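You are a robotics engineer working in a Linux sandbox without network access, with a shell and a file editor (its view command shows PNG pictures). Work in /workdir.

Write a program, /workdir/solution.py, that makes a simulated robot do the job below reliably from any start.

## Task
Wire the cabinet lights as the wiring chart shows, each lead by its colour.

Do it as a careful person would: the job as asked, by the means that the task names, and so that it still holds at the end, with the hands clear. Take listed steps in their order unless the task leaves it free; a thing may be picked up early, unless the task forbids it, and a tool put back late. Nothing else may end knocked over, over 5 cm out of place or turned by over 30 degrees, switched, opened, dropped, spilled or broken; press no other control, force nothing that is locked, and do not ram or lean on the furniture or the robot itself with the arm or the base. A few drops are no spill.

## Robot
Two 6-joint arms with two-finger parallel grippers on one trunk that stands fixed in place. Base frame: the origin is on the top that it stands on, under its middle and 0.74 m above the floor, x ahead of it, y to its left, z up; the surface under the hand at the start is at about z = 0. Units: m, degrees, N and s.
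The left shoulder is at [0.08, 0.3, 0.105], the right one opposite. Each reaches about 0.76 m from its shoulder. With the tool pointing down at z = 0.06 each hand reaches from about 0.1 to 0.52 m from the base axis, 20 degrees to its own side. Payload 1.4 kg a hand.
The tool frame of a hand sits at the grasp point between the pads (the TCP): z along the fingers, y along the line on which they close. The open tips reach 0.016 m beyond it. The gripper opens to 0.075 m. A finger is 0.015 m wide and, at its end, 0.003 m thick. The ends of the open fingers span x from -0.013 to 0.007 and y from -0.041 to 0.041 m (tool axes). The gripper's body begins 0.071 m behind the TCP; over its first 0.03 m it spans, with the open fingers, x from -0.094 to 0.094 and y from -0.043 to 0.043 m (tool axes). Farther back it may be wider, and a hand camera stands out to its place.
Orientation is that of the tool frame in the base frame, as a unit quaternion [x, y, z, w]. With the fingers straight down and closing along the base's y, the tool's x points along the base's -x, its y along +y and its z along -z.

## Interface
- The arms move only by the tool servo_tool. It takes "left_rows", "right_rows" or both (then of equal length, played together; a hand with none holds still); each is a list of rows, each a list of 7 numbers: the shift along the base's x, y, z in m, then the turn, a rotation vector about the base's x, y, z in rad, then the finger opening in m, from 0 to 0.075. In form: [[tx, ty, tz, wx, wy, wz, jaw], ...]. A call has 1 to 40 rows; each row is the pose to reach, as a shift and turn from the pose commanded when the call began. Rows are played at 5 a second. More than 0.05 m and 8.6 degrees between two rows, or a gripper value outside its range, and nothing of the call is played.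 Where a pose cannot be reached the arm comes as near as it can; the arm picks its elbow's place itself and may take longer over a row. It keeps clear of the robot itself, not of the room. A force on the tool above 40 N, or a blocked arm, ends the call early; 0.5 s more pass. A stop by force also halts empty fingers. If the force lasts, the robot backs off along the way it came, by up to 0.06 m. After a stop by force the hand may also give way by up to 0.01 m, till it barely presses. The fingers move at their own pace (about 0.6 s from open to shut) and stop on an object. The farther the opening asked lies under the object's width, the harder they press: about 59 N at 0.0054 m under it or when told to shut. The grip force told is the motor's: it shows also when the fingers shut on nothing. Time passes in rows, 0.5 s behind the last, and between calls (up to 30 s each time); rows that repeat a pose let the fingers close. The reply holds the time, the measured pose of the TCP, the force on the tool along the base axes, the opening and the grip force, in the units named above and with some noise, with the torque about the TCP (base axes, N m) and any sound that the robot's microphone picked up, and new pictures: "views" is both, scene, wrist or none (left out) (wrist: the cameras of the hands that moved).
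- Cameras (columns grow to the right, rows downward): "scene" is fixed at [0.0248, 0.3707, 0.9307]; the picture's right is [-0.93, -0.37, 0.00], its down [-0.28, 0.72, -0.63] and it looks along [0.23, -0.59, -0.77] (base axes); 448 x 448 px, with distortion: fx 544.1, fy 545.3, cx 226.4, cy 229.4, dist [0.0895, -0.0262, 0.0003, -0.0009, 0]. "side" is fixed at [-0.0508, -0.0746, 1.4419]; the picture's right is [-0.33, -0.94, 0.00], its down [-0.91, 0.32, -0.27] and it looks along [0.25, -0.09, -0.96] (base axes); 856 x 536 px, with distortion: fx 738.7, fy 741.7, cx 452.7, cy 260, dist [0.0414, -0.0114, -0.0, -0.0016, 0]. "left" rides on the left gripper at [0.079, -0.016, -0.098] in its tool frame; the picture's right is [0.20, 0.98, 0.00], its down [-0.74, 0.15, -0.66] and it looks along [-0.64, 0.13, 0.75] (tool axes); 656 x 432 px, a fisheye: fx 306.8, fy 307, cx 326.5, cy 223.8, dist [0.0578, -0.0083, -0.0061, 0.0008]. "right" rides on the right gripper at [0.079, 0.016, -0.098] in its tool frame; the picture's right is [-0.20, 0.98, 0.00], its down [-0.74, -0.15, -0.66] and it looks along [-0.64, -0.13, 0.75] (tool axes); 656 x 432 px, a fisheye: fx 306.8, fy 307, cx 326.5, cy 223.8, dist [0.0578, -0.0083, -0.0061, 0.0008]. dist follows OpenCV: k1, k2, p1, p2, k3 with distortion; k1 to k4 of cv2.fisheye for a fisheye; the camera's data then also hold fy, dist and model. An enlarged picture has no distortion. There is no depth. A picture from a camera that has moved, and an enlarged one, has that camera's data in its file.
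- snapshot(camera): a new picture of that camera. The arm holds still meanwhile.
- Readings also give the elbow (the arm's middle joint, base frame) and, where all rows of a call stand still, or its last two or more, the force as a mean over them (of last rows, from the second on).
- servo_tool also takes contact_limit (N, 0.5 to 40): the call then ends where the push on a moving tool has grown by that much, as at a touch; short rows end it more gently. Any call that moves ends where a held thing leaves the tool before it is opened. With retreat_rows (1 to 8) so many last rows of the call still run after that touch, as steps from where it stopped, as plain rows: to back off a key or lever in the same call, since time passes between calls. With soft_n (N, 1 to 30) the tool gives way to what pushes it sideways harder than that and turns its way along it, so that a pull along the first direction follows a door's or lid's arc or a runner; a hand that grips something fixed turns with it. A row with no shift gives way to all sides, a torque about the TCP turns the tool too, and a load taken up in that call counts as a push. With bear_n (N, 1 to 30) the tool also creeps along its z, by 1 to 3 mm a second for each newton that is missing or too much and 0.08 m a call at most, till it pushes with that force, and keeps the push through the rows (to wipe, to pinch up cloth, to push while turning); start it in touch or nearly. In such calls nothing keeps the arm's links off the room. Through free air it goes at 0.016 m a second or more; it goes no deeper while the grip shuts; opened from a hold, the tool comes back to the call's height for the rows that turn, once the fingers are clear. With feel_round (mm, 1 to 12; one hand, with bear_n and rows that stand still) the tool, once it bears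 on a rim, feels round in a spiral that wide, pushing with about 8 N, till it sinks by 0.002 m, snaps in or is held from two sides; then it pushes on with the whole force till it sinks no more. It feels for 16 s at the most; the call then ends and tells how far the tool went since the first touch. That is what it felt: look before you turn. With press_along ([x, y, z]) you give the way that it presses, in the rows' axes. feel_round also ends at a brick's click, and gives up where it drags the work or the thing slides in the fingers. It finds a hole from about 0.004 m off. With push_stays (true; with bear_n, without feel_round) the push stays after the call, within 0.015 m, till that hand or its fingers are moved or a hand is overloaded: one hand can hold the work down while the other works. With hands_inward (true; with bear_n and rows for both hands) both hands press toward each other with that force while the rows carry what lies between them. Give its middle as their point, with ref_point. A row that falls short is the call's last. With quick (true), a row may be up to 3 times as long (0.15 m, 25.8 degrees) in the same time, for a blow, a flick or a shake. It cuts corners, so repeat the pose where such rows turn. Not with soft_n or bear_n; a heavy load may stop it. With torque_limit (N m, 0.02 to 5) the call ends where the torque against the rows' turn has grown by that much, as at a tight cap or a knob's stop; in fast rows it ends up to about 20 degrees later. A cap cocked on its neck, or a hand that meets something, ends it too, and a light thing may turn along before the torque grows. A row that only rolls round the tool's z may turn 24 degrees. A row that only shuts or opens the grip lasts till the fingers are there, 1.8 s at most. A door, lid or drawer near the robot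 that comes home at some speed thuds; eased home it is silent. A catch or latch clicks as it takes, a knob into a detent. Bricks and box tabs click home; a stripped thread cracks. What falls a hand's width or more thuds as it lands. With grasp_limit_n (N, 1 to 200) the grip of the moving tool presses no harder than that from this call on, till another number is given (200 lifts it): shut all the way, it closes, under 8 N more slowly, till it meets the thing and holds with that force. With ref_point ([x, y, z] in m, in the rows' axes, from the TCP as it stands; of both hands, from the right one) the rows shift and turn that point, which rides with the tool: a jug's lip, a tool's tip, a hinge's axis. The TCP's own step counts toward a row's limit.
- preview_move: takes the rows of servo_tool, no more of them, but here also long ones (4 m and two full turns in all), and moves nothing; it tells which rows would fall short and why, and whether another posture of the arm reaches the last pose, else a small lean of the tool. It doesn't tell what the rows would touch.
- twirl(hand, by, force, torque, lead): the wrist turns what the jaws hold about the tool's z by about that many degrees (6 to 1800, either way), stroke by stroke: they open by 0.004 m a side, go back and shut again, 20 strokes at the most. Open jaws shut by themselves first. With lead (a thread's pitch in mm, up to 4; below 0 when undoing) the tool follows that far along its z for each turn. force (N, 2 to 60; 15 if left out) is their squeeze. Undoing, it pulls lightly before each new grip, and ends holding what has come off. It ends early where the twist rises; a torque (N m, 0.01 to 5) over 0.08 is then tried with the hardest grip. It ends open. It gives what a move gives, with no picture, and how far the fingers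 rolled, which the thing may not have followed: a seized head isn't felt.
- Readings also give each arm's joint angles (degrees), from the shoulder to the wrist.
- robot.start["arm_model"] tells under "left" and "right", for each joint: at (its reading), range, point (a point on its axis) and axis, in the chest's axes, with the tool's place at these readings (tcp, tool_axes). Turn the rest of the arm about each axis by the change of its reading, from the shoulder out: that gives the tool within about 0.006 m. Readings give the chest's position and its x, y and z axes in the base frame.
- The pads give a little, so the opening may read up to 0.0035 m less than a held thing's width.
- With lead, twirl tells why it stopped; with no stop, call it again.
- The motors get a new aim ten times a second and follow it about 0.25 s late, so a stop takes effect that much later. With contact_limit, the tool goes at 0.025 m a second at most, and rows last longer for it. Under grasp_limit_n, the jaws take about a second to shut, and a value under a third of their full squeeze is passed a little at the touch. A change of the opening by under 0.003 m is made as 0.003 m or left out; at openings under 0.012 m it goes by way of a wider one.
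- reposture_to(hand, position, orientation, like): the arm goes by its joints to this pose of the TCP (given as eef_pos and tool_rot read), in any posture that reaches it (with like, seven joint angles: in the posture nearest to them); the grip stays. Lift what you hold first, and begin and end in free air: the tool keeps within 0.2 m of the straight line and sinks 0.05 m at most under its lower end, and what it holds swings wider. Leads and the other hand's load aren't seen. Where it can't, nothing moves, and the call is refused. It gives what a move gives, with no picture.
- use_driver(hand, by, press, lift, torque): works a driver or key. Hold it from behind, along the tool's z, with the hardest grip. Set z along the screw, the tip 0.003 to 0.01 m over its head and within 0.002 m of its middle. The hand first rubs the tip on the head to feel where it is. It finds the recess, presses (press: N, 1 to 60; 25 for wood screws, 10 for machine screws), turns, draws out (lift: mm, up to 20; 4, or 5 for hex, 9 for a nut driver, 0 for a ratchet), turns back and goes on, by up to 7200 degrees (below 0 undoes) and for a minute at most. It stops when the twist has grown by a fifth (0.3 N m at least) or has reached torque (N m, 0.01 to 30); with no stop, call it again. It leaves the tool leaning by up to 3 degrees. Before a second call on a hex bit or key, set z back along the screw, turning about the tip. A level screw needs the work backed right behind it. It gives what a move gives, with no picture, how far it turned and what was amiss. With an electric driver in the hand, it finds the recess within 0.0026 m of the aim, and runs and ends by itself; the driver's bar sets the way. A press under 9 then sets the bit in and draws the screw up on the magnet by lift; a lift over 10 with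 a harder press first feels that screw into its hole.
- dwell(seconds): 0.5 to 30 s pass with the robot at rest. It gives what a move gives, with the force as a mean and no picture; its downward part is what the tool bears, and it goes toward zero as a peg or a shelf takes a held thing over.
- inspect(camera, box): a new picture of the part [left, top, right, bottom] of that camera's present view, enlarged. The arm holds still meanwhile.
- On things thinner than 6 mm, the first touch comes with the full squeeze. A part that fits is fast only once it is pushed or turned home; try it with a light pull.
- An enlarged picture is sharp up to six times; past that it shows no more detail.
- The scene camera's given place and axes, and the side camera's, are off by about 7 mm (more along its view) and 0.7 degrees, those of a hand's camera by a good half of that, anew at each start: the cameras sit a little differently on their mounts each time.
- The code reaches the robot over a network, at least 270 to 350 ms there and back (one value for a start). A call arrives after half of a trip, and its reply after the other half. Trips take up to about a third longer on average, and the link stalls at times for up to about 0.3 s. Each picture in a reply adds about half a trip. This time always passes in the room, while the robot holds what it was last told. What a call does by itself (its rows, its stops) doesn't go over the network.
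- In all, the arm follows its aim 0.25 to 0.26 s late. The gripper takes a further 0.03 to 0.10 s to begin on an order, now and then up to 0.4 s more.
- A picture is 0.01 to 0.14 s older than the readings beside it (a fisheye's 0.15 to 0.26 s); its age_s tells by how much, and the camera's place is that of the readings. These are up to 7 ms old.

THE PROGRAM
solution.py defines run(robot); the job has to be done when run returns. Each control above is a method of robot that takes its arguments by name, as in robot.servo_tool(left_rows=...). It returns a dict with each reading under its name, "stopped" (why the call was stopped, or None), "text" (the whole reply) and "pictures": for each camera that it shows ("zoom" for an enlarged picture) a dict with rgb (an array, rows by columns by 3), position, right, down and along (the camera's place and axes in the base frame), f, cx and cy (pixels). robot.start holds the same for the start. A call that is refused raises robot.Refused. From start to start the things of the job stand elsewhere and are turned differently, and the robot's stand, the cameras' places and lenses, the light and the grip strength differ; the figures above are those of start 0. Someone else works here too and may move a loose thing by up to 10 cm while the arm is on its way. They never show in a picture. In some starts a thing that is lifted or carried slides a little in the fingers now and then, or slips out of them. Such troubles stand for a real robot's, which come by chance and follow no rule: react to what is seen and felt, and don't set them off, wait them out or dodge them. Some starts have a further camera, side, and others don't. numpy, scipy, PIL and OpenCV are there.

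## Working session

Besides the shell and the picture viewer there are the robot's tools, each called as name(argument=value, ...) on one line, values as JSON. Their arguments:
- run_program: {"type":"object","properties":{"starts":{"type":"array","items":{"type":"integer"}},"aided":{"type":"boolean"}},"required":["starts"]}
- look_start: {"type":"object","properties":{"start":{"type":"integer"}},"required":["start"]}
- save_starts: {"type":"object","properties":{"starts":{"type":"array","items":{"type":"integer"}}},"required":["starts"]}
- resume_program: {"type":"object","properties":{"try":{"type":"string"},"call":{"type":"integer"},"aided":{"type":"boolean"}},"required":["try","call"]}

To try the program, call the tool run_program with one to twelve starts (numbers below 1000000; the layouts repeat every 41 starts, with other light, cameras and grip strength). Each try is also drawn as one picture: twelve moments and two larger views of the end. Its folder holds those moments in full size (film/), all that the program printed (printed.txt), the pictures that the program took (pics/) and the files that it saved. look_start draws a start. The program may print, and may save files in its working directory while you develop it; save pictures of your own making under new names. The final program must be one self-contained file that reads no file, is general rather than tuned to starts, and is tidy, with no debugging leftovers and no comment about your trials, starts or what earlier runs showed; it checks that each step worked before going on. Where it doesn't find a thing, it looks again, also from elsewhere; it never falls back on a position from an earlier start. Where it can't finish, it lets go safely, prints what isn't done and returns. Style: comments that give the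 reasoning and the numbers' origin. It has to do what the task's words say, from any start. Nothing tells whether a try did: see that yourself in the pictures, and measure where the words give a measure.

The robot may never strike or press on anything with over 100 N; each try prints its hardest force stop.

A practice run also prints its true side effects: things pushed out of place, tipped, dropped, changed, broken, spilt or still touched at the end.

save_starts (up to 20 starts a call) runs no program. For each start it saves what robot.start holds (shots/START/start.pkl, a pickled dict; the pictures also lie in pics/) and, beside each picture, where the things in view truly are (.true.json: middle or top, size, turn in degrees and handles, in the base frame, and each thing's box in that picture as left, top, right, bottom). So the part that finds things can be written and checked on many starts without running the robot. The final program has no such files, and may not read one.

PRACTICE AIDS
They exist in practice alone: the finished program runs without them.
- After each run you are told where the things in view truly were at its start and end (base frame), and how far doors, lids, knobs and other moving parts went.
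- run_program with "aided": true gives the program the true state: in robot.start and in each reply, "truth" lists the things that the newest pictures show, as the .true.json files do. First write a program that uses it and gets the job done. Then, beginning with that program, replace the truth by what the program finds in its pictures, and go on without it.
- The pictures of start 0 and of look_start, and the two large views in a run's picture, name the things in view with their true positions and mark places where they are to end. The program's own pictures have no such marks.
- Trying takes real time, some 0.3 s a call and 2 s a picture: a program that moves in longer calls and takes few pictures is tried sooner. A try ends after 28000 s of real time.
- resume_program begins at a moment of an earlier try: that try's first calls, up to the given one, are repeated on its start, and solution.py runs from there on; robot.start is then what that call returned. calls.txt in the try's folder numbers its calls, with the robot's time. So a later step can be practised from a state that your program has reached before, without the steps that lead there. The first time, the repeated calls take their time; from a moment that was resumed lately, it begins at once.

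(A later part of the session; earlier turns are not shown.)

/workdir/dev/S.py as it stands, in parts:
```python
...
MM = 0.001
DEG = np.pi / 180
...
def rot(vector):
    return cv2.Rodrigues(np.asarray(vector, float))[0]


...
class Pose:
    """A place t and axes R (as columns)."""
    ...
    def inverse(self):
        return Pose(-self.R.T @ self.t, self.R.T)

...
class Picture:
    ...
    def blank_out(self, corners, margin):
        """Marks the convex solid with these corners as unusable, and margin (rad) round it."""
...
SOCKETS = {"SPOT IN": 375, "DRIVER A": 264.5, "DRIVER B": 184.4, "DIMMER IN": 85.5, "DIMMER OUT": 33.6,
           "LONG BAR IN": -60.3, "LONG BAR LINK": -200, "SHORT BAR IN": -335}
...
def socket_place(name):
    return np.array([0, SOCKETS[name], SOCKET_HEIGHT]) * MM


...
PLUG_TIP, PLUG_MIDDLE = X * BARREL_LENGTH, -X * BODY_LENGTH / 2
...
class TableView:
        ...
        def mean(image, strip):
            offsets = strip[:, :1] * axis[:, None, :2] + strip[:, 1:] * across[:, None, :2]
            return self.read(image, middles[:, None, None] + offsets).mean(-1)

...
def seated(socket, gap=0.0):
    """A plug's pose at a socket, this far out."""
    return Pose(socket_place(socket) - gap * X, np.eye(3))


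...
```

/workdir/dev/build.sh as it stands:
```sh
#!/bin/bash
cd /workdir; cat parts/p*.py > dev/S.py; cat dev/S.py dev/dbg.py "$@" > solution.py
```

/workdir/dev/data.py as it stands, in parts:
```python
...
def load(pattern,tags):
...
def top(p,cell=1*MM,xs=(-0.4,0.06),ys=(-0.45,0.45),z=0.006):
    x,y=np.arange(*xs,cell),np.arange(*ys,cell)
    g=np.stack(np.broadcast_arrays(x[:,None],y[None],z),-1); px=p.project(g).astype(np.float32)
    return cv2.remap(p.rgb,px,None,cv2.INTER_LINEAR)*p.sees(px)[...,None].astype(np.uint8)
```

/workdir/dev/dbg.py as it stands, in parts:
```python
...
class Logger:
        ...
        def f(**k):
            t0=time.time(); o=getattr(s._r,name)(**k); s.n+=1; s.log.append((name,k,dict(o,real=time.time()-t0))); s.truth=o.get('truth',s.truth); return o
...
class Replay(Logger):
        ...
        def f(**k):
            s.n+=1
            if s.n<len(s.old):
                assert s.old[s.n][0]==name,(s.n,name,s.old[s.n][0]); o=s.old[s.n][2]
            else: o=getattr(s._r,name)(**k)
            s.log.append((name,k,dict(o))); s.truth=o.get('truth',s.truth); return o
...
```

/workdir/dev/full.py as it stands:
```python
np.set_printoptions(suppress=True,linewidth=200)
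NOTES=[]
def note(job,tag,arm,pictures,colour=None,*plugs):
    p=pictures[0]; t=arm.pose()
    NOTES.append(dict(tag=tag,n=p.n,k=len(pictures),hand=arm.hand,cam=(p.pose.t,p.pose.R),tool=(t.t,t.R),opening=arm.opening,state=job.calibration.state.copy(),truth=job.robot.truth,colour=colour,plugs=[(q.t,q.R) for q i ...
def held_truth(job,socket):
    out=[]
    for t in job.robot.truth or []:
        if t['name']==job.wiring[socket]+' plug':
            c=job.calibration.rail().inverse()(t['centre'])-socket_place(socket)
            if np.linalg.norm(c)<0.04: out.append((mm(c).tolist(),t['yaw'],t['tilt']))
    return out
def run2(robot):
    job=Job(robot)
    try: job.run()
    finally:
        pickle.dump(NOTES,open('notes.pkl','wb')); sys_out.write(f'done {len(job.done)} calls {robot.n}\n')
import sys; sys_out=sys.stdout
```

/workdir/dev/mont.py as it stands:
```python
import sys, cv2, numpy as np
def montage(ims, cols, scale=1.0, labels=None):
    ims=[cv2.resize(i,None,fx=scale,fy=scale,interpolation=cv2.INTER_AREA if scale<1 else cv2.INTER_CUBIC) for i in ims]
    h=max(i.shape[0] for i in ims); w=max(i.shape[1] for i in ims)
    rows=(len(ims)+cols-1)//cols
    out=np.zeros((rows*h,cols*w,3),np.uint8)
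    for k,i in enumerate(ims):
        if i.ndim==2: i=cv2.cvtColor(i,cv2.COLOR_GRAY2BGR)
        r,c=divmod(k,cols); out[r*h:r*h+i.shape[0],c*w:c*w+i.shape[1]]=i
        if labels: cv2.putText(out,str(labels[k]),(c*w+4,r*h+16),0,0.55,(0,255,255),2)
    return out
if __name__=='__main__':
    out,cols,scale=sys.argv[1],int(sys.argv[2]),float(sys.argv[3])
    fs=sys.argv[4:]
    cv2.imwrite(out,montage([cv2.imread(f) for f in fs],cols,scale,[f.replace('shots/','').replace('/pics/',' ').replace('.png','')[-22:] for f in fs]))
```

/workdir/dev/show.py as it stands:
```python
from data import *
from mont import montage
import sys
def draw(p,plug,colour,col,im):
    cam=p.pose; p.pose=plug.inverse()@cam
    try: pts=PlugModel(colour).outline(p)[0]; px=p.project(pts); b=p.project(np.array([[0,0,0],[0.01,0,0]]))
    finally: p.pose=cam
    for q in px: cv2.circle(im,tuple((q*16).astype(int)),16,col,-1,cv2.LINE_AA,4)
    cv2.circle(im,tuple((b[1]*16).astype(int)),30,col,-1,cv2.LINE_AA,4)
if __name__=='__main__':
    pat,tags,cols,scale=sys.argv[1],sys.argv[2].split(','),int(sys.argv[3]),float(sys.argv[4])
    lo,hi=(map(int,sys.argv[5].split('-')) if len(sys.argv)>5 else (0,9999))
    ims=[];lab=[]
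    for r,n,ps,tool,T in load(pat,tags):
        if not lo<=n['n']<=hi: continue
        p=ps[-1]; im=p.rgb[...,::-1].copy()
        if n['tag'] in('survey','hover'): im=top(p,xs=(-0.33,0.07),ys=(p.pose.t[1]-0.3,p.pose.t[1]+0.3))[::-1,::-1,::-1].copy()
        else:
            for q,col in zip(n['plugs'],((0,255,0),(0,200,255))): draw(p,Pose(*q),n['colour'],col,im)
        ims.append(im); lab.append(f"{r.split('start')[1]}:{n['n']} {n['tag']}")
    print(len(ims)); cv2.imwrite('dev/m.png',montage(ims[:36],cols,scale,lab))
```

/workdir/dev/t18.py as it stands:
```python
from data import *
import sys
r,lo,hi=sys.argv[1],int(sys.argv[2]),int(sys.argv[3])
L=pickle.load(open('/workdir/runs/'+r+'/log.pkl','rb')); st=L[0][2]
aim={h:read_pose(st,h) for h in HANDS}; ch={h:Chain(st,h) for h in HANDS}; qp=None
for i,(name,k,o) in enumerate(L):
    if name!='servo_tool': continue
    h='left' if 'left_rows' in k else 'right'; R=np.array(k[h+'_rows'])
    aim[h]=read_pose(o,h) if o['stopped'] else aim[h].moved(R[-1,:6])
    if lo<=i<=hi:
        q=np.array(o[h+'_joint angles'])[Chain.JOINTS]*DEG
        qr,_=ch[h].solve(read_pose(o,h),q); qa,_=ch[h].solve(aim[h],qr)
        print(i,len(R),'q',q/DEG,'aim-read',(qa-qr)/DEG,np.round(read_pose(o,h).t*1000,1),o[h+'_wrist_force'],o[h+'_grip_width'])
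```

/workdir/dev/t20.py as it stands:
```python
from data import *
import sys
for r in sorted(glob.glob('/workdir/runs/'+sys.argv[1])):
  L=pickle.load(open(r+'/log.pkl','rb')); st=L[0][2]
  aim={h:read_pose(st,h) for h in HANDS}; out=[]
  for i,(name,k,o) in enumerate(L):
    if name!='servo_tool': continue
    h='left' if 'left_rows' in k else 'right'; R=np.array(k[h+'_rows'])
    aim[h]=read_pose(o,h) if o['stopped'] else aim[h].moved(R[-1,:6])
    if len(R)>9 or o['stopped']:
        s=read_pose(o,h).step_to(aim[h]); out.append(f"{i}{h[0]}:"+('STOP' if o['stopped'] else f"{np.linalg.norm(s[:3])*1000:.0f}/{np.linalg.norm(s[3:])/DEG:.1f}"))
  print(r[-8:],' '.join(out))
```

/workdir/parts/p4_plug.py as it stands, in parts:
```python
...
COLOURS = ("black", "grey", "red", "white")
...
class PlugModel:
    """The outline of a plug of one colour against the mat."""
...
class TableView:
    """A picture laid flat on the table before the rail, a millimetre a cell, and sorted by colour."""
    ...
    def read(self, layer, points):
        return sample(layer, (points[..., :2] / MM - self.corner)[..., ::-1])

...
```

```bash
cd /workdir && python dev/t18.py 019_start25 358 378; grep -n -A14 "held 360" runs/019_start25/out.txt | grep -E "settle|locate"; python dev/t20.py '019_start25' | tr ' ' '\n' | grep r: | tr '\n' ' '; python dev/t18.py 019_start25 17 28
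```

```text
358 16 q [ 25.9  -2.2 116.6  45.1  99.6  25.4] aim-read [-0.31 -1.16  0.66 -0.2  -0.47 -0.74] [ 338.1 -174.8   82.1] [2.0, 2.4, 1.2] 0.0108
359 5 q [ 25.9  -0.4 123.9  35.6  99.1  25.3] aim-read [-0.27 -0.5   0.59 -0.3  -0.01 -0.52] [ 337.5 -174.    44.1] [-0.5, 0.1, 2.2] 0.0108
361 7 q [ 20.9  11.8 110.5  35.8  97.4  20.4] aim-read [-0.17 -0.28  0.53  0.16 -0.17 -0.35] [ 403.  -175.4   44.8] [-3.3, -1.0, -0.6] 0.0108
364 3 q [ 20.7  12.8 109.8  35.9  96.9  19.9] aim-read [-0.29 -0.49  0.98 -1.04 -0.18 -0.43] [ 404.8 -174.9   41.4] [-0.1, 0.5, 0.4] 0.0108
365 2 q [ 20.8  12.8 109.3  36.4  96.6  19.5] aim-read [-0.43 -0.56  0.88 -0.01 -0.06 -0.43] [ 404.9 -173.8   43.6] [-1.5, -0.8, -0.7] 0.0108
366 3 q [ 20.5  12.8 109.3  36.4  96.2  19. ] aim-read [-0.48 -0.59  0.82 -0.8  -0.34 -0.54] [ 405.2 -174.5   43.4] [-0.8, 0.0, 0.7] 0.0108
367 3 q [ 20.7  12.7 109.8  35.9  96.8  20. ] aim-read [-0.27 -0.61  0.69 -0.59  0.83  0.47] [ 405.3 -174.3   42.5] [4.0, 1.3, 0.4] 0.0108
368 4 q [ 20.7  13.9 107.8  37.3  97.   19.9] aim-read [-0.23 -0.64  1.01 -3.76  1.   -0.34] [ 409.3 -174.    44.1] [-1.6, 0.3, 1.3] 0.0108
369 4 q [ 20.5  13.9 107.8  37.1  97.   19.7] aim-read [-0.28 -0.54  0.35 -6.82  2.09 -0.41] [ 410.2 -175.4   44.2] [-7.8, 0.9, 1.5] 0.0108
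370 4 q [ 20.5  14.  107.5  37.2  97.1  19.7] aim-read [-0.49 -0.41  0.12 -9.59  3.41 -0.06] [ 411.  -174.9   44.5] [-13.0, -2.0, -2.2] 0.0108
371 10 q [ 20.4  14.6 107.1  37.9  96.6  19.4] aim-read [-0.27 -0.49  0.58 -4.72  1.98  0.58] [ 409.9 -174.5   42.8] [-8.5, -1.9, -2.2] 0.0108
372 4 q [ 20.7  14.2 107.7  37.3  96.7  19.8] aim-read [-0.44 -0.77  0.77 -4.42  0.95  0.27] [ 409.2 -173.3   42.8] [0.9, 0.7, 0.9] 0.0108
373 4 q [ 20.5  14.2 107.6  37.2  96.9  19.7] aim-read [-0.42 -0.82  0.46 -6.8   2.18 -0.53] [ 410.2 -174.3   43.1] [-5.1, -0.3, -2.5] 0.0108
374 4 q [ 20.4  14.1 107.6  37.1  97.   19.4] aim-read [-0.46 -0.71  0.04 -9.44  3.38 -0.33] [ 411.2 -175.4   43.6] [-4.2, 3.2, -1.5] 0.0108
375 5 q [ 20.5  14.2 107.6  37.4  96.4  19.5] aim-read [-0.22 -0.51  0.73 -1.67 -0.06  0.27] [ 409.1 -173.3   42.5] [0.6, 0.0, 0.7] 0.0108
376 9 q [ 25.7  -0.3 124.3  35.4  97.9  24. ] aim-read [ 0.01 -0.55  0.32  0.12  0.96  0.77] [ 334.9 -173.7   42. ] [3.1, 0.7, -0.2] 0.0108
378 7 q [ 21.1  11.6 110.3  36.3  97.2  20.4] aim-read [-0.29 -0.41  0.88 -0.42  0.03 -0.36] [ 402.  -174.3   46.3] [-3.0, -1.0, -1.3] 0.0108
462-  locate 363 right True 0.61 2.6 [ 0.  -0.1  0.7]
467-  settle 3 [-0.6 -3.3  0.1] [-0.3 -0.2 -0.4]
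333r:4/0.7 345r:7/1.2 348r:6/1.1 358r:3/0.8 371r:19/5.2 388r:20/5.3 405r:19/5.0 422r:19/5.5 439r:19/5.1 449r:3/0.7 459r:5/1.2 472r:20/5.4 489r:19/5.1 516r:3/0.7 526r:5/0.4 532r:4/1.2 542r:1/1.0 560r:STOP 580r:4/0.9 590r:5/1.6 612r:5/0.8 622r:6/1.3 639r:5/1.7 17 5 q [ 36.7   8.3 114.2  38.4 101.1  37.1] aim-read [-0.24  0.18  0.06 -0.65 -0.19 -0.32] [338.5  99.5  45. ] [-0.6, 0.7, 1.2] 0.0107
19 7 q [29.9 20.7 98.3 41.8 98.2 31.5] aim-read [-0.11  0.08 -0.14  0.56 -0.5  -0.52] [407.9 101.1  44.8] [-4.1, 1.8, -0.5] 0.0107
22 2 q [29.6 20.7 97.5 42.8 98.1 31.3] aim-read [ 0.08 -0.42  0.55 -0.2  -0.03 -0.43] [408.7 103.   47.6] [-1.9, 1.4, -1.5] 0.0107
23 2 q [29.6 20.8 97.8 42.5 98.2 31.4] aim-read [ 0.12 -0.06  0.24 -0.45  0.11  0.33] [408.4 103.   46.3] [-0.7, -0.2, 0.3] 0.0107
24 2 q [29.7 20.8 97.9 42.5 98.1 31.4] aim-read [-0.03 -0.06  0.02  0.01 -0.04  0.24] [407.5 102.7  45.8] [-0.9, 0.8, 0.2] 0.0107
25 2 q [29.7 21.  97.4 42.9 98.1 31.4] aim-read [-0.05  0.    0.24  0.05  0.04 -0.01] [408.6 102.2  46.8] [-3.7, 1.8, -1.1] 0.0107
26 4 q [29.4 21.5 96.4 42.2 99.2 31.2] aim-read [-0.06  0.09 -0.07 -1.23  0.8  -0.48] [418.  103.2  49.1] [0.5, -1.2, 1.1] 0.0107
27 4 q [28.8 22.8 94.6 43.3 98.5 30.8] aim-read [-0.33  0.26 -0.76 -4.25  2.95 -0.62] [421.7 104.   47.9] [-10.4, -0.1, -1.0] 0.0107
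28 4 q [28.6 23.6 93.3 44.3 98.5 30.8] aim-read [-0.6   0.08 -0.62 -7.57  4.87 -0.84] [424.1 103.9  48.5] [-14.3, 0.5, -2.2] 0.0107
```

```bash
cd /workdir && cat > dev/t21.py <<'EOF'
from data import *
import sys
R=[];last=None
for r,n,ps,tool,T in load(sys.argv[1],('held','near','low')):
    if n['tag']=='low': first=True; continue
    if n['tag']=='held': fit,nom=[tool.inverse()@Pose(*q) for q in n['plugs']]; continue
    if not first: continue
    first=False
    rail=Pose([*n['state'][:2],0],rot(Z*n['state'][2])); F,N=tool@fit,tool@nom
    c=[t for t in n['truth'] if t['name']==n['colour']+' plug']
    t=min(c,key=lambda t:np.linalg.norm(rail.inverse()(t['centre'])-F.t))
    pit=lambda P: -np.arcsin(P.R[2,0])/DEG; p=90-t['tilt']; z=t['centre'][2]*1000; tip=z-23*np.sin(p*DEG)
    row=[pit(N)-p,pit(F)-p,N(PLUG_MIDDLE)[2]*1000-z,F(PLUG_MIDDLE)[2]*1000-z,N(PLUG_TIP)[2]*1000-tip,F(PLUG_TIP)[2]*1000-tip,(F.t-N.t)[0]*1000]
    print(r[9:],n['n'],n['colour'][:3],np.round(row,1))
    if abs(p)<8: R.append(row)
print(np.mean(R,0),np.std(R,0))
EOF
python dev/t21.py '019*'; python dev/show.py '019_start[12]*' held 7 0.4 0-440
```

```text
0 20 bla [-0.5 -2.  -1.7 -1.5 -1.5 -0.8  0.2]
0 50 bla [-0.5 -1.5 -1.  -0.7 -0.8 -0.1  0.2]
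0 82 gre [-1.7  0.1  1.1  1.   1.7  1.   1.2]
0 136 gre [ 0.8  2.4  1.   0.7  0.7 -0.2 -0.8]
0 203 red [ 0.2  0.3  0.9  0.7  0.8  0.6 -0.8]
1 20 bla [-2.3 -3.4 -2.5 -2.  -1.6 -0.6  0.9]
1 70 bla [-5.  -1.5 -0.9 -0.3  1.1  0.3 -2.2]
1 157 gre [ 0.2 -0.5  0.4  0.6  0.3  0.8  0.9]
1 191 gre [ 5.1  4.7 -4.5 -4.6 -6.5 -6.5 -0. ]
1 252 red [ 0.2 -4.3 -2.2 -2.2 -2.2 -0.4  2.3]
1 287 red [ 1.4 -1.5 -1.7 -1.  -2.3 -0.4  0.5]
1 320 red [-35.9 -35.4   5.3   5.4  18.9  18.7   0.8]
1 353 red [-1.3  0.2 -0.2  0.1  0.3  0.   1.1]
1 387 whi [0.2 0.2 1.4 1.4 1.3 1.4 0.9]
1 419 whi [ 5.2  0.3 -0.   0.5 -2.1  0.4  2.5]
14 23 bla [ 0.  -1.  -1.  -0.7 -1.  -0.2  0.6]
14 55 bla [-21.1 -17.3  -0.4   0.1   8.    7.    1.6]
14 155 bla [ 0.5 -1.8 -2.2 -1.8 -2.4 -1.   0.9]
14 187 gre [0.7 0.1 0.6 0.6 0.3 0.6 1.1]
14 217 gre [ 1.2 -1.3 -1.  -0.7 -1.5 -0.1  4.1]
14 296 red [ 1.1 -0.6 -0.4 -0.2 -0.8  0.1  1.6]
14 328 red [-0.9 -1.4 -1.2 -0.6 -0.8 -0.1  1.3]
14 363 whi [-0.3 -0.4  0.7  0.9  0.9  1.1  1.2]
25 20 bla [-0.1 -2.4 -0.3 -0.8 -0.2  0.1  0.9]
25 67 bla [-1.5 -2.  -2.3 -1.7 -1.7 -0.9  1.5]
25 166 bla [-0.4 -2.1 -0.9 -0.5 -0.8  0.4  2.8]
25 233 gre [-0.4 -1.   0.5  0.7  0.7  1.1 -0.8]
25 268 gre [ 0.6  1.8  0.4  0.5  0.2 -0.2 -0.2]
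25 362 red [ 0.1 -0.3 -0.7 -0.4 -0.7 -0.3  2.2]
25 463 red [ 0.4 -0.2 -0.2  0.  -0.4  0.1 -0.3]
25 546 red [-1.6 -0.4 -0.1 -0.3  0.5 -0.1  1.3]
25 594 whi [-0.1 -0.1  1.3  0.9  1.3  0.9  0.4]
25 626 whi [1.7 1.7 1.1 1.1 0.4 0.4 0.8]
[ 0.08 -0.58 -0.5  -0.33 -0.54 -0.09  0.85] [1.83 1.7  1.33 1.24 1.59 1.31 1.2 ]
40
```

View /workdir/dev/m.png

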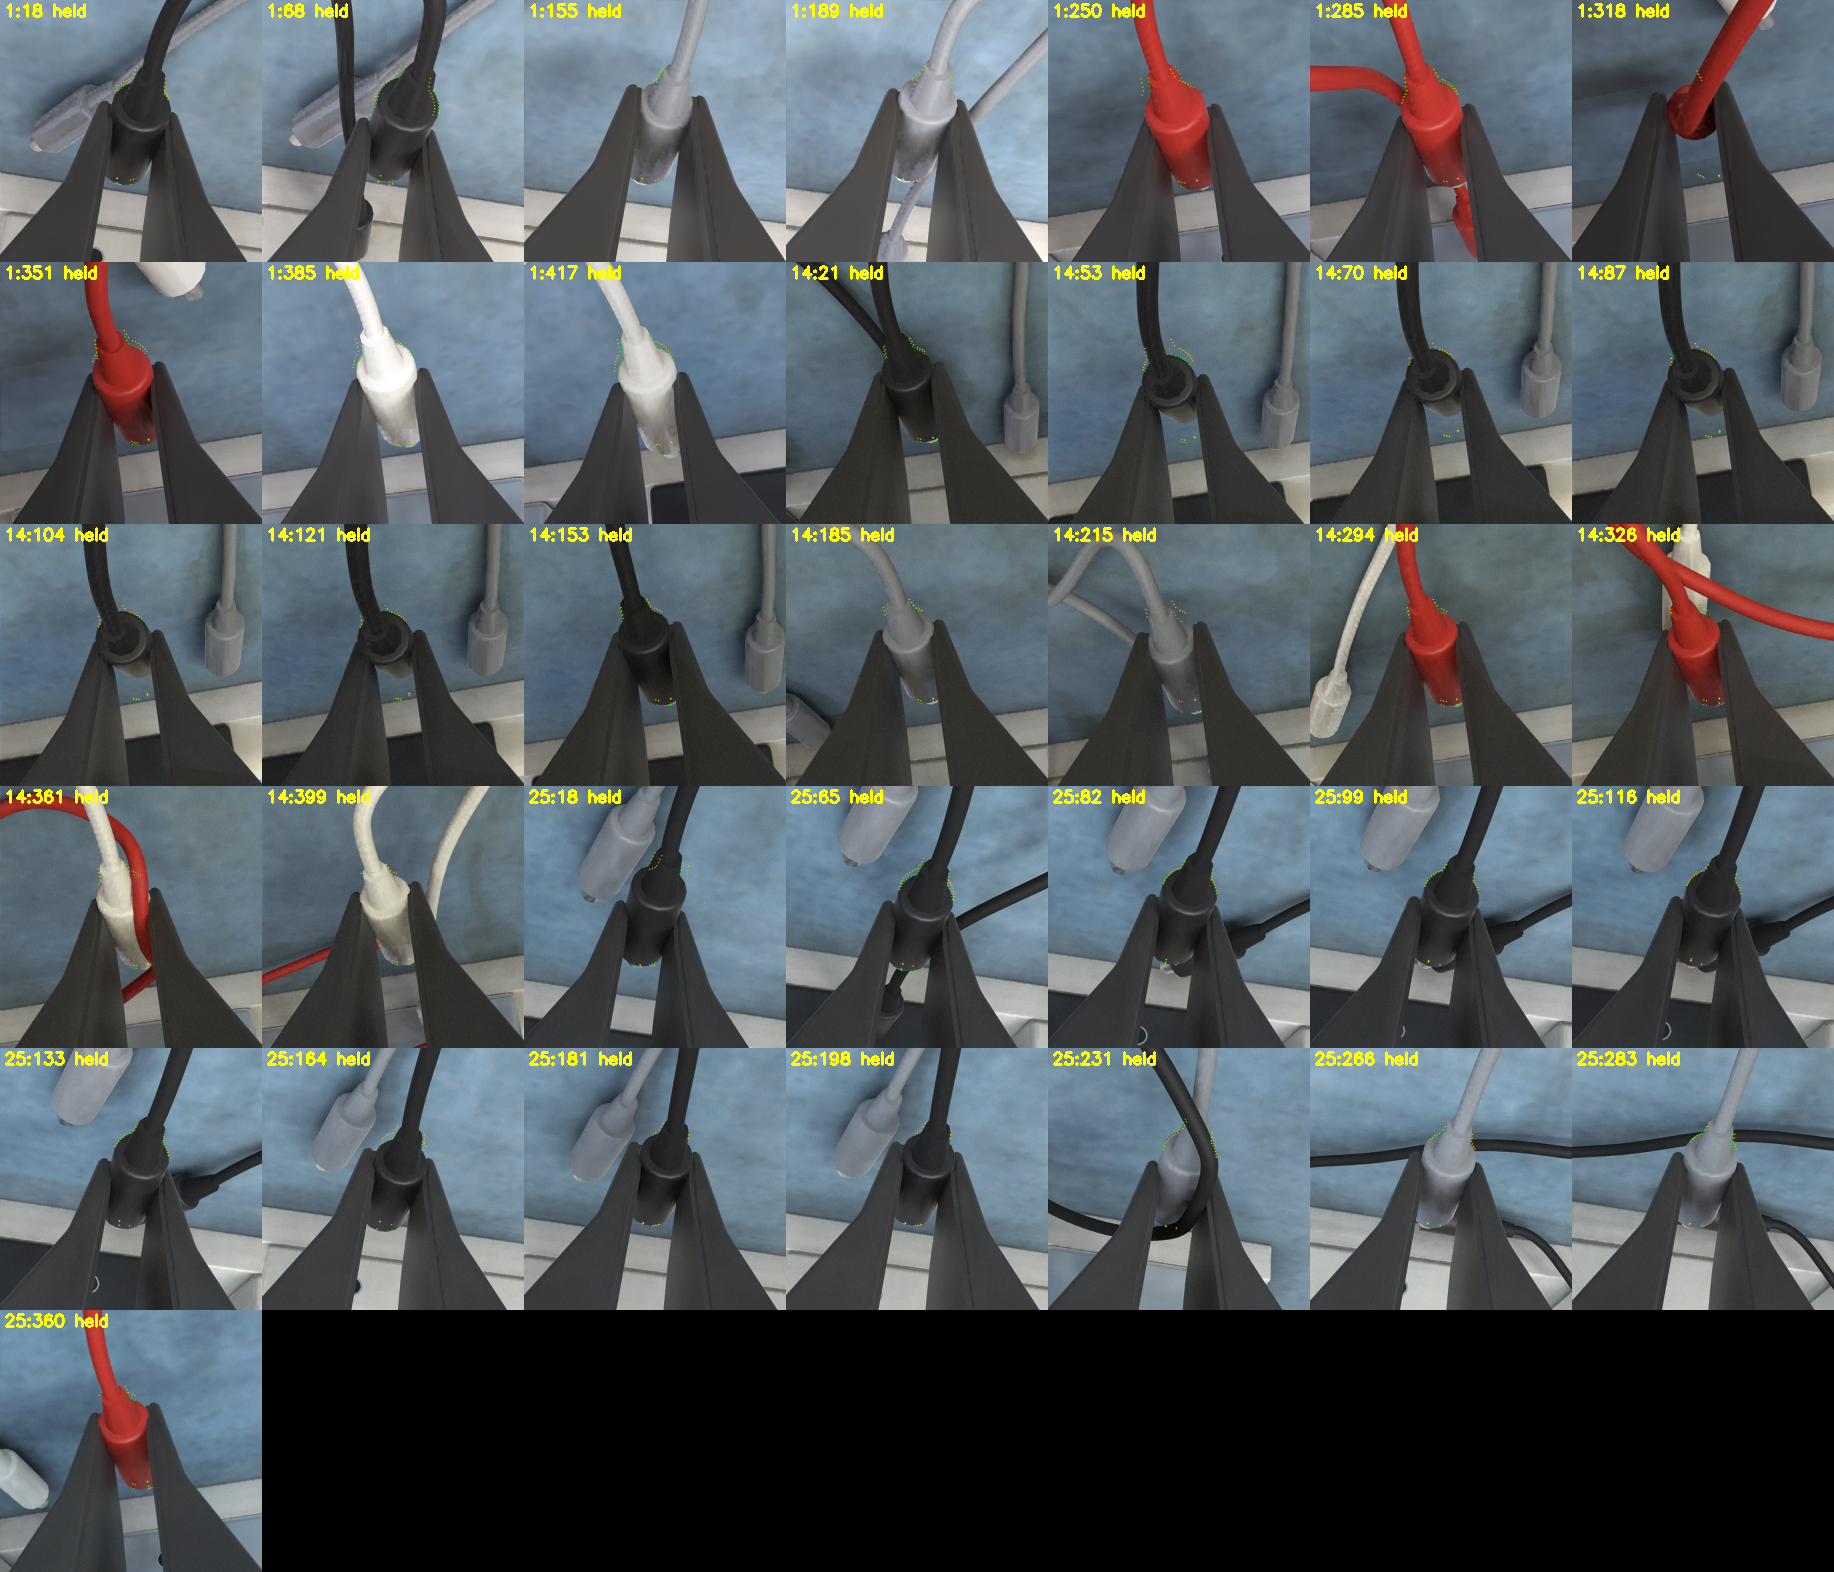

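```bash
cd /workdir && python dev/show.py '019*' check 7 0.4 && cp dev/m.png dev/m2.png; cat > dev/t22.py <<'EOF'
from data import *
from mont import montage
import sys
ims=[];lab=[];E={c:[] for c in COLOURS};Fa={c:[] for c in COLOURS}
for r,n,ps,tool,T in load(sys.argv[1],('survey','hover','check')):
    p=ps[0]; rail=Pose([*n['state'][:2],0],rot(Z*n['state'][2]))
    for t in n['truth']:
        if 'plug' in t['name'] and t['centre'][2]>0.02:
            s=min(SOCKETS,key=lambda s:abs(socket_place(s)[1]-rail.inverse()(t['centre'])[1])); p.blank_out(seated(s)(np.r_[PlugModel.BODY[::4], PlugModel.SLEEVE[::4]]),0.01)
    low=[t['centre'][2]<0.02 for t in n['truth'] if 'plug' in t['name']]; T=[t for t,l in zip(T,low) if l]
    V=TableView(p); out=[]
    for c in COLOURS:
        F=V.plugs[c]; used=set()
        for cc,P in T:
            if cc!=c: continue
            d=[np.linalg.norm((f(PLUG_MIDDLE)-P(PLUG_MIDDLE))[:2]) for s,f in F]
            vis=V.read(V.seen.astype(np.float32),P(np.array([[0,0,0],[-36,0,0],[-12,18,0],[-12,-18,0]])*MM)).min()>0.5
            if d and min(d)<0.025: k=int(np.argmin(d)); used.add(k); E[c].append(F[k][0])
            elif vis: out.append((f'{c} MISS',P)); E[c].append(0)
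        for k in range(len(F)):
            if k not in used: out.append((f'{c} FALSE {F[k][0]:.2f}',F[k][1])); Fa[c].append(F[k][0])
    for name,P in out:
        x,y=P(PLUG_MIDDLE)[:2]; im=top(p,0.5*MM,(x-0.05,x+0.0499),(y-0.05,y+0.0499))[::-1,::-1,::-1]
        g=np.stack(np.broadcast_arrays(np.arange(x-0.05,x+0.0499,0.5*MM)[:,None],np.arange(y-0.05,y+0.0499,0.5*MM)[None],0.006),-1)
        m=(V.read(V.maps[name.split()[0]],g)*255).astype(np.uint8)[::-1,::-1]
        ims.append(np.hstack([im,np.dstack([m]*3)])); lab.append(f"{r.split('start')[1]}:{n['n']} {n['tag'][0]} {name}")
for c in COLOURS: print(c,len(E[c]),'miss',sum(e==0 for e in E[c]),np.percentile(E[c],[10,25,50]),'false',len(Fa[c]),np.round(sorted(Fa[c])[::-1][:8],2))
k=np.linspace(0,len(ims)-1,min(len(ims),28)).astype(int)
if ims: cv2.imwrite('dev/m.png',montage([ims[i] for i in k],4,1,[lab[i] for i in k]))
EOF
sed -i 's/on_board = (ground\[..., 0\] > 0) & .*/on_board = ground[..., 0] > 0/' parts/p4_plug.py; bash dev/build.sh dev/full.py; python dev/t22.py '019*'
```

```text
22
black 67 miss 0 [0.66 0.73 0.88] false 37 [0.88 0.87 0.79 0.78 0.68 0.66 0.65 0.65]
grey 122 miss 3 [0.54 0.68 0.84] false 17 [0.79 0.76 0.62 0.58 0.58 0.58 0.56 0.55]
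red 109 miss 0 [0.79 0.98 1.  ] false 8 [0.64 0.6  0.58 0.55 0.51 0.5  0.46 0.46]
white 103 miss 3 [0.53 0.79 0.99] false 2 [0.71 0.51]
```

View /workdir/dev/m2.png

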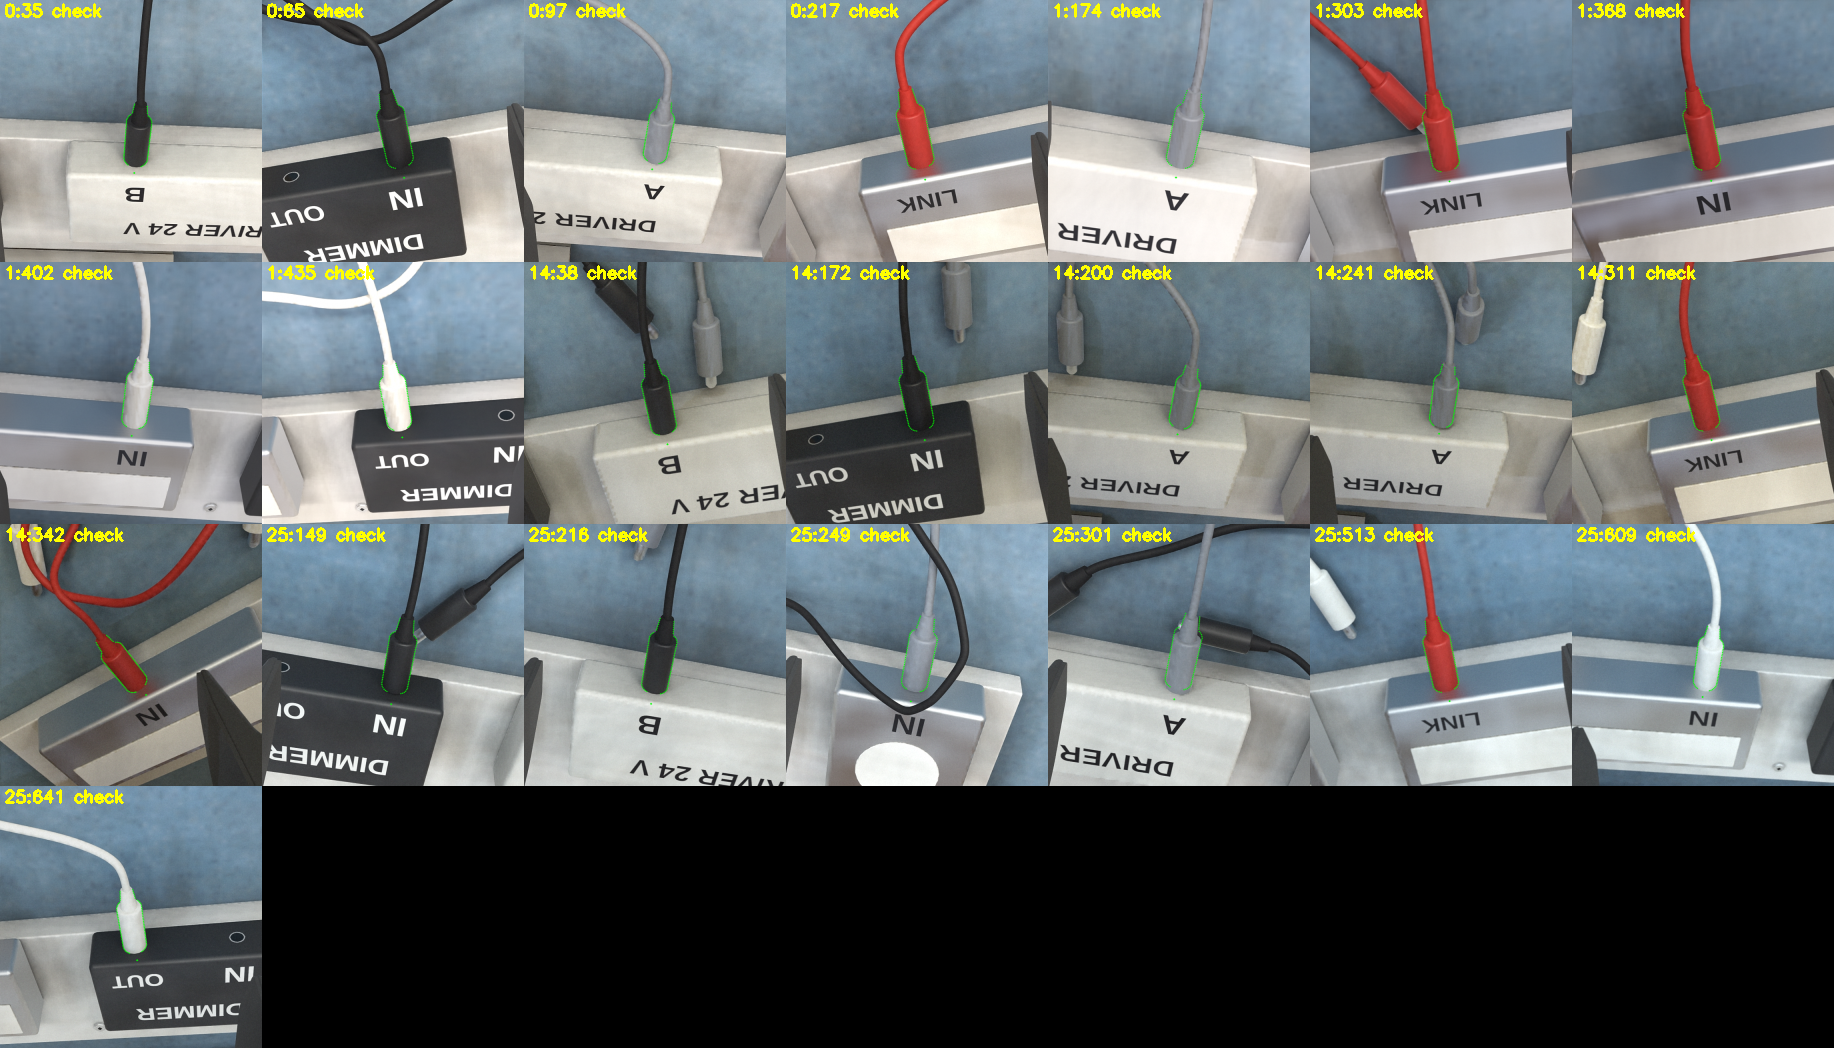

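View /workdir/dev/m.png

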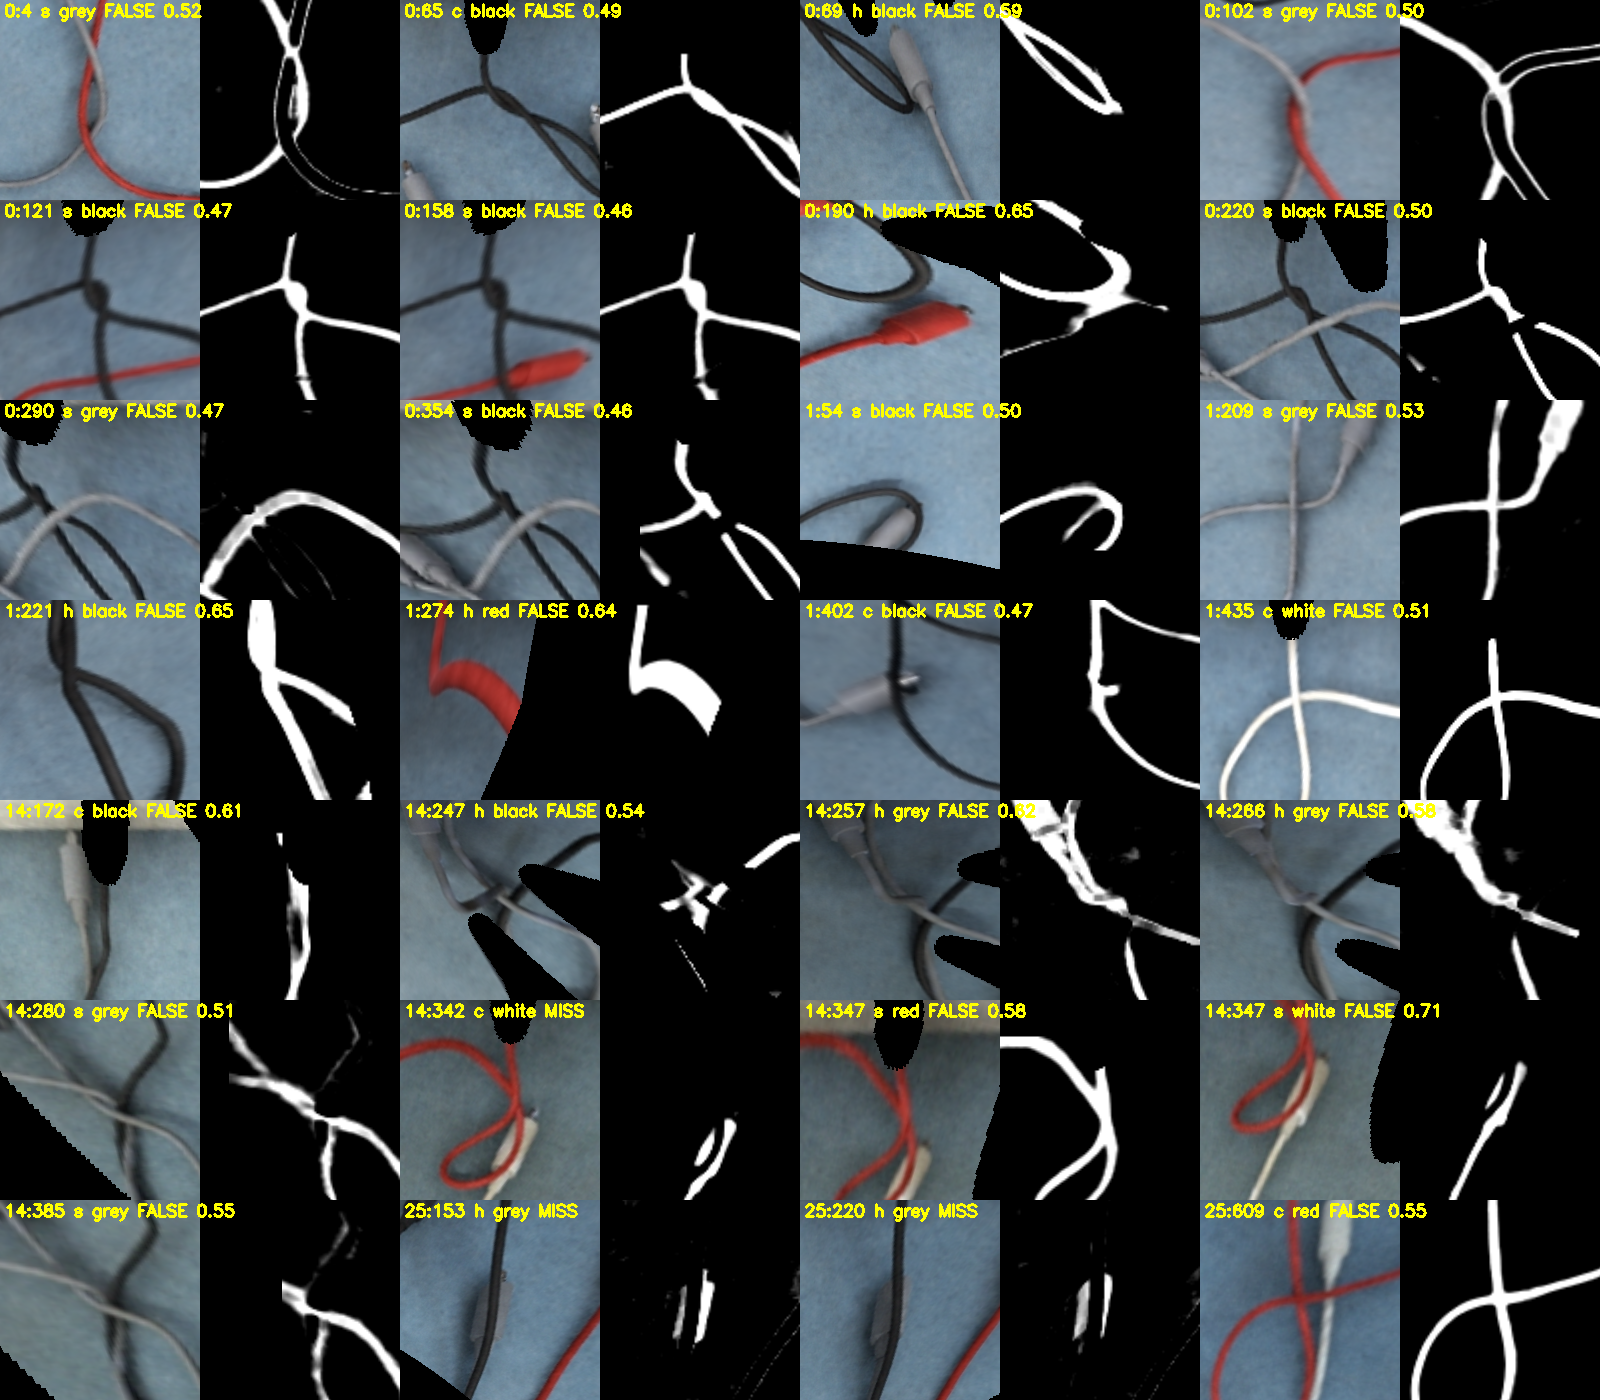

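```bash
cd /workdir && ls . dev parts runs | head -150 && wc -l parts/*.py dev/*.py && cat dev/build.sh
```

```text
.:
dev
parts
pics
runs
shots
solution.py
start0

dev:
G.pkl
G2.pkl
S.py
ba.py
ba2.py
ba3.py
build.sh
cam.py
data.py
dbg.py
e1.py
e10.py
e2.py
e3.py
e4.py
e5.py
e6.py
e7.py
e8.py
e9.py
full.py
kin.py
lib0.py
m.png
m2.png
mont.py
pre.py
show.py
t1.py
t10.py
t11.py
t12.py
t13.py
t14.py
t15.py
t16.py
t17.py
t18.py
t19.py
t2.py
t20.py
t21.py
t22.py
t3.py
t4.py
t5.py
t6.py
t7.py
t8.py
t9.py
truth.py
x.pkl

parts:
p0_head.py
p1_geom.py
p2a_calib.py
p2b_fit.py
p3_rail.py
p4_plug.py
p6_arm.py
p7_job.py

runs:
004_start0
005_start0
006_start0
007_start0
008_start0
009_start0
010_start0
011_start0
012_start0
013_start0
014_start0
015_start0
017_start9
018_start1
018_start14
018_start25
018_start40
019_start0
019_start1
019_start14
019_start25
    11 parts/p0_head.py
   144 parts/p1_geom.py
   175 parts/p2a_calib.py
    82 parts/p2b_fit.py
   129 parts/p3_rail.py
   167 parts/p4_plug.py
   175 parts/p6_arm.py
   360 parts/p7_job.py
  1243 dev/S.py
   119 dev/ba.py
    34 dev/ba2.py
    30 dev/ba3.py
    44 dev/cam.py
    23 dev/data.py
    34 dev/dbg.py
    19 dev/e1.py
    59 dev/e10.py
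    25 dev/e2.py
    19 dev/e3.py
    32 dev/e4.py
    37 dev/e5.py
    40 dev/e6.py
    33 dev/e7.py
    32 dev/e8.py
    40 dev/e9.py
    18 dev/full.py
    29 dev/kin.py
    30 dev/lib0.py
    15 dev/mont.py
    32 dev/pre.py
    21 dev/show.py
    18 dev/t1.py
    18 dev/t10.py
    24 dev/t11.py
    20 dev/t12.py
    26 dev/t13.py
    15 dev/t14.py
    19 dev/t15.py
    21 dev/t16.py
     8 dev/t17.py
    13 dev/t18.py
    15 dev/t19.py
    18 dev/t2.py
    12 dev/t20.py
    16 dev/t21.py
    29 dev/t22.py
    28 dev/t3.py
     9 dev/t4.py
    21 dev/t5.py
    23 dev/t6.py
    11 dev/t7.py
    12 dev/t8.py
     6 dev/t9.py
    21 dev/truth.py
  3654 total
#!/bin/bash
cd /workdir; cat parts/p*.py > dev/S.py; cat dev/S.py dev/dbg.py "$@" > solution.py
```

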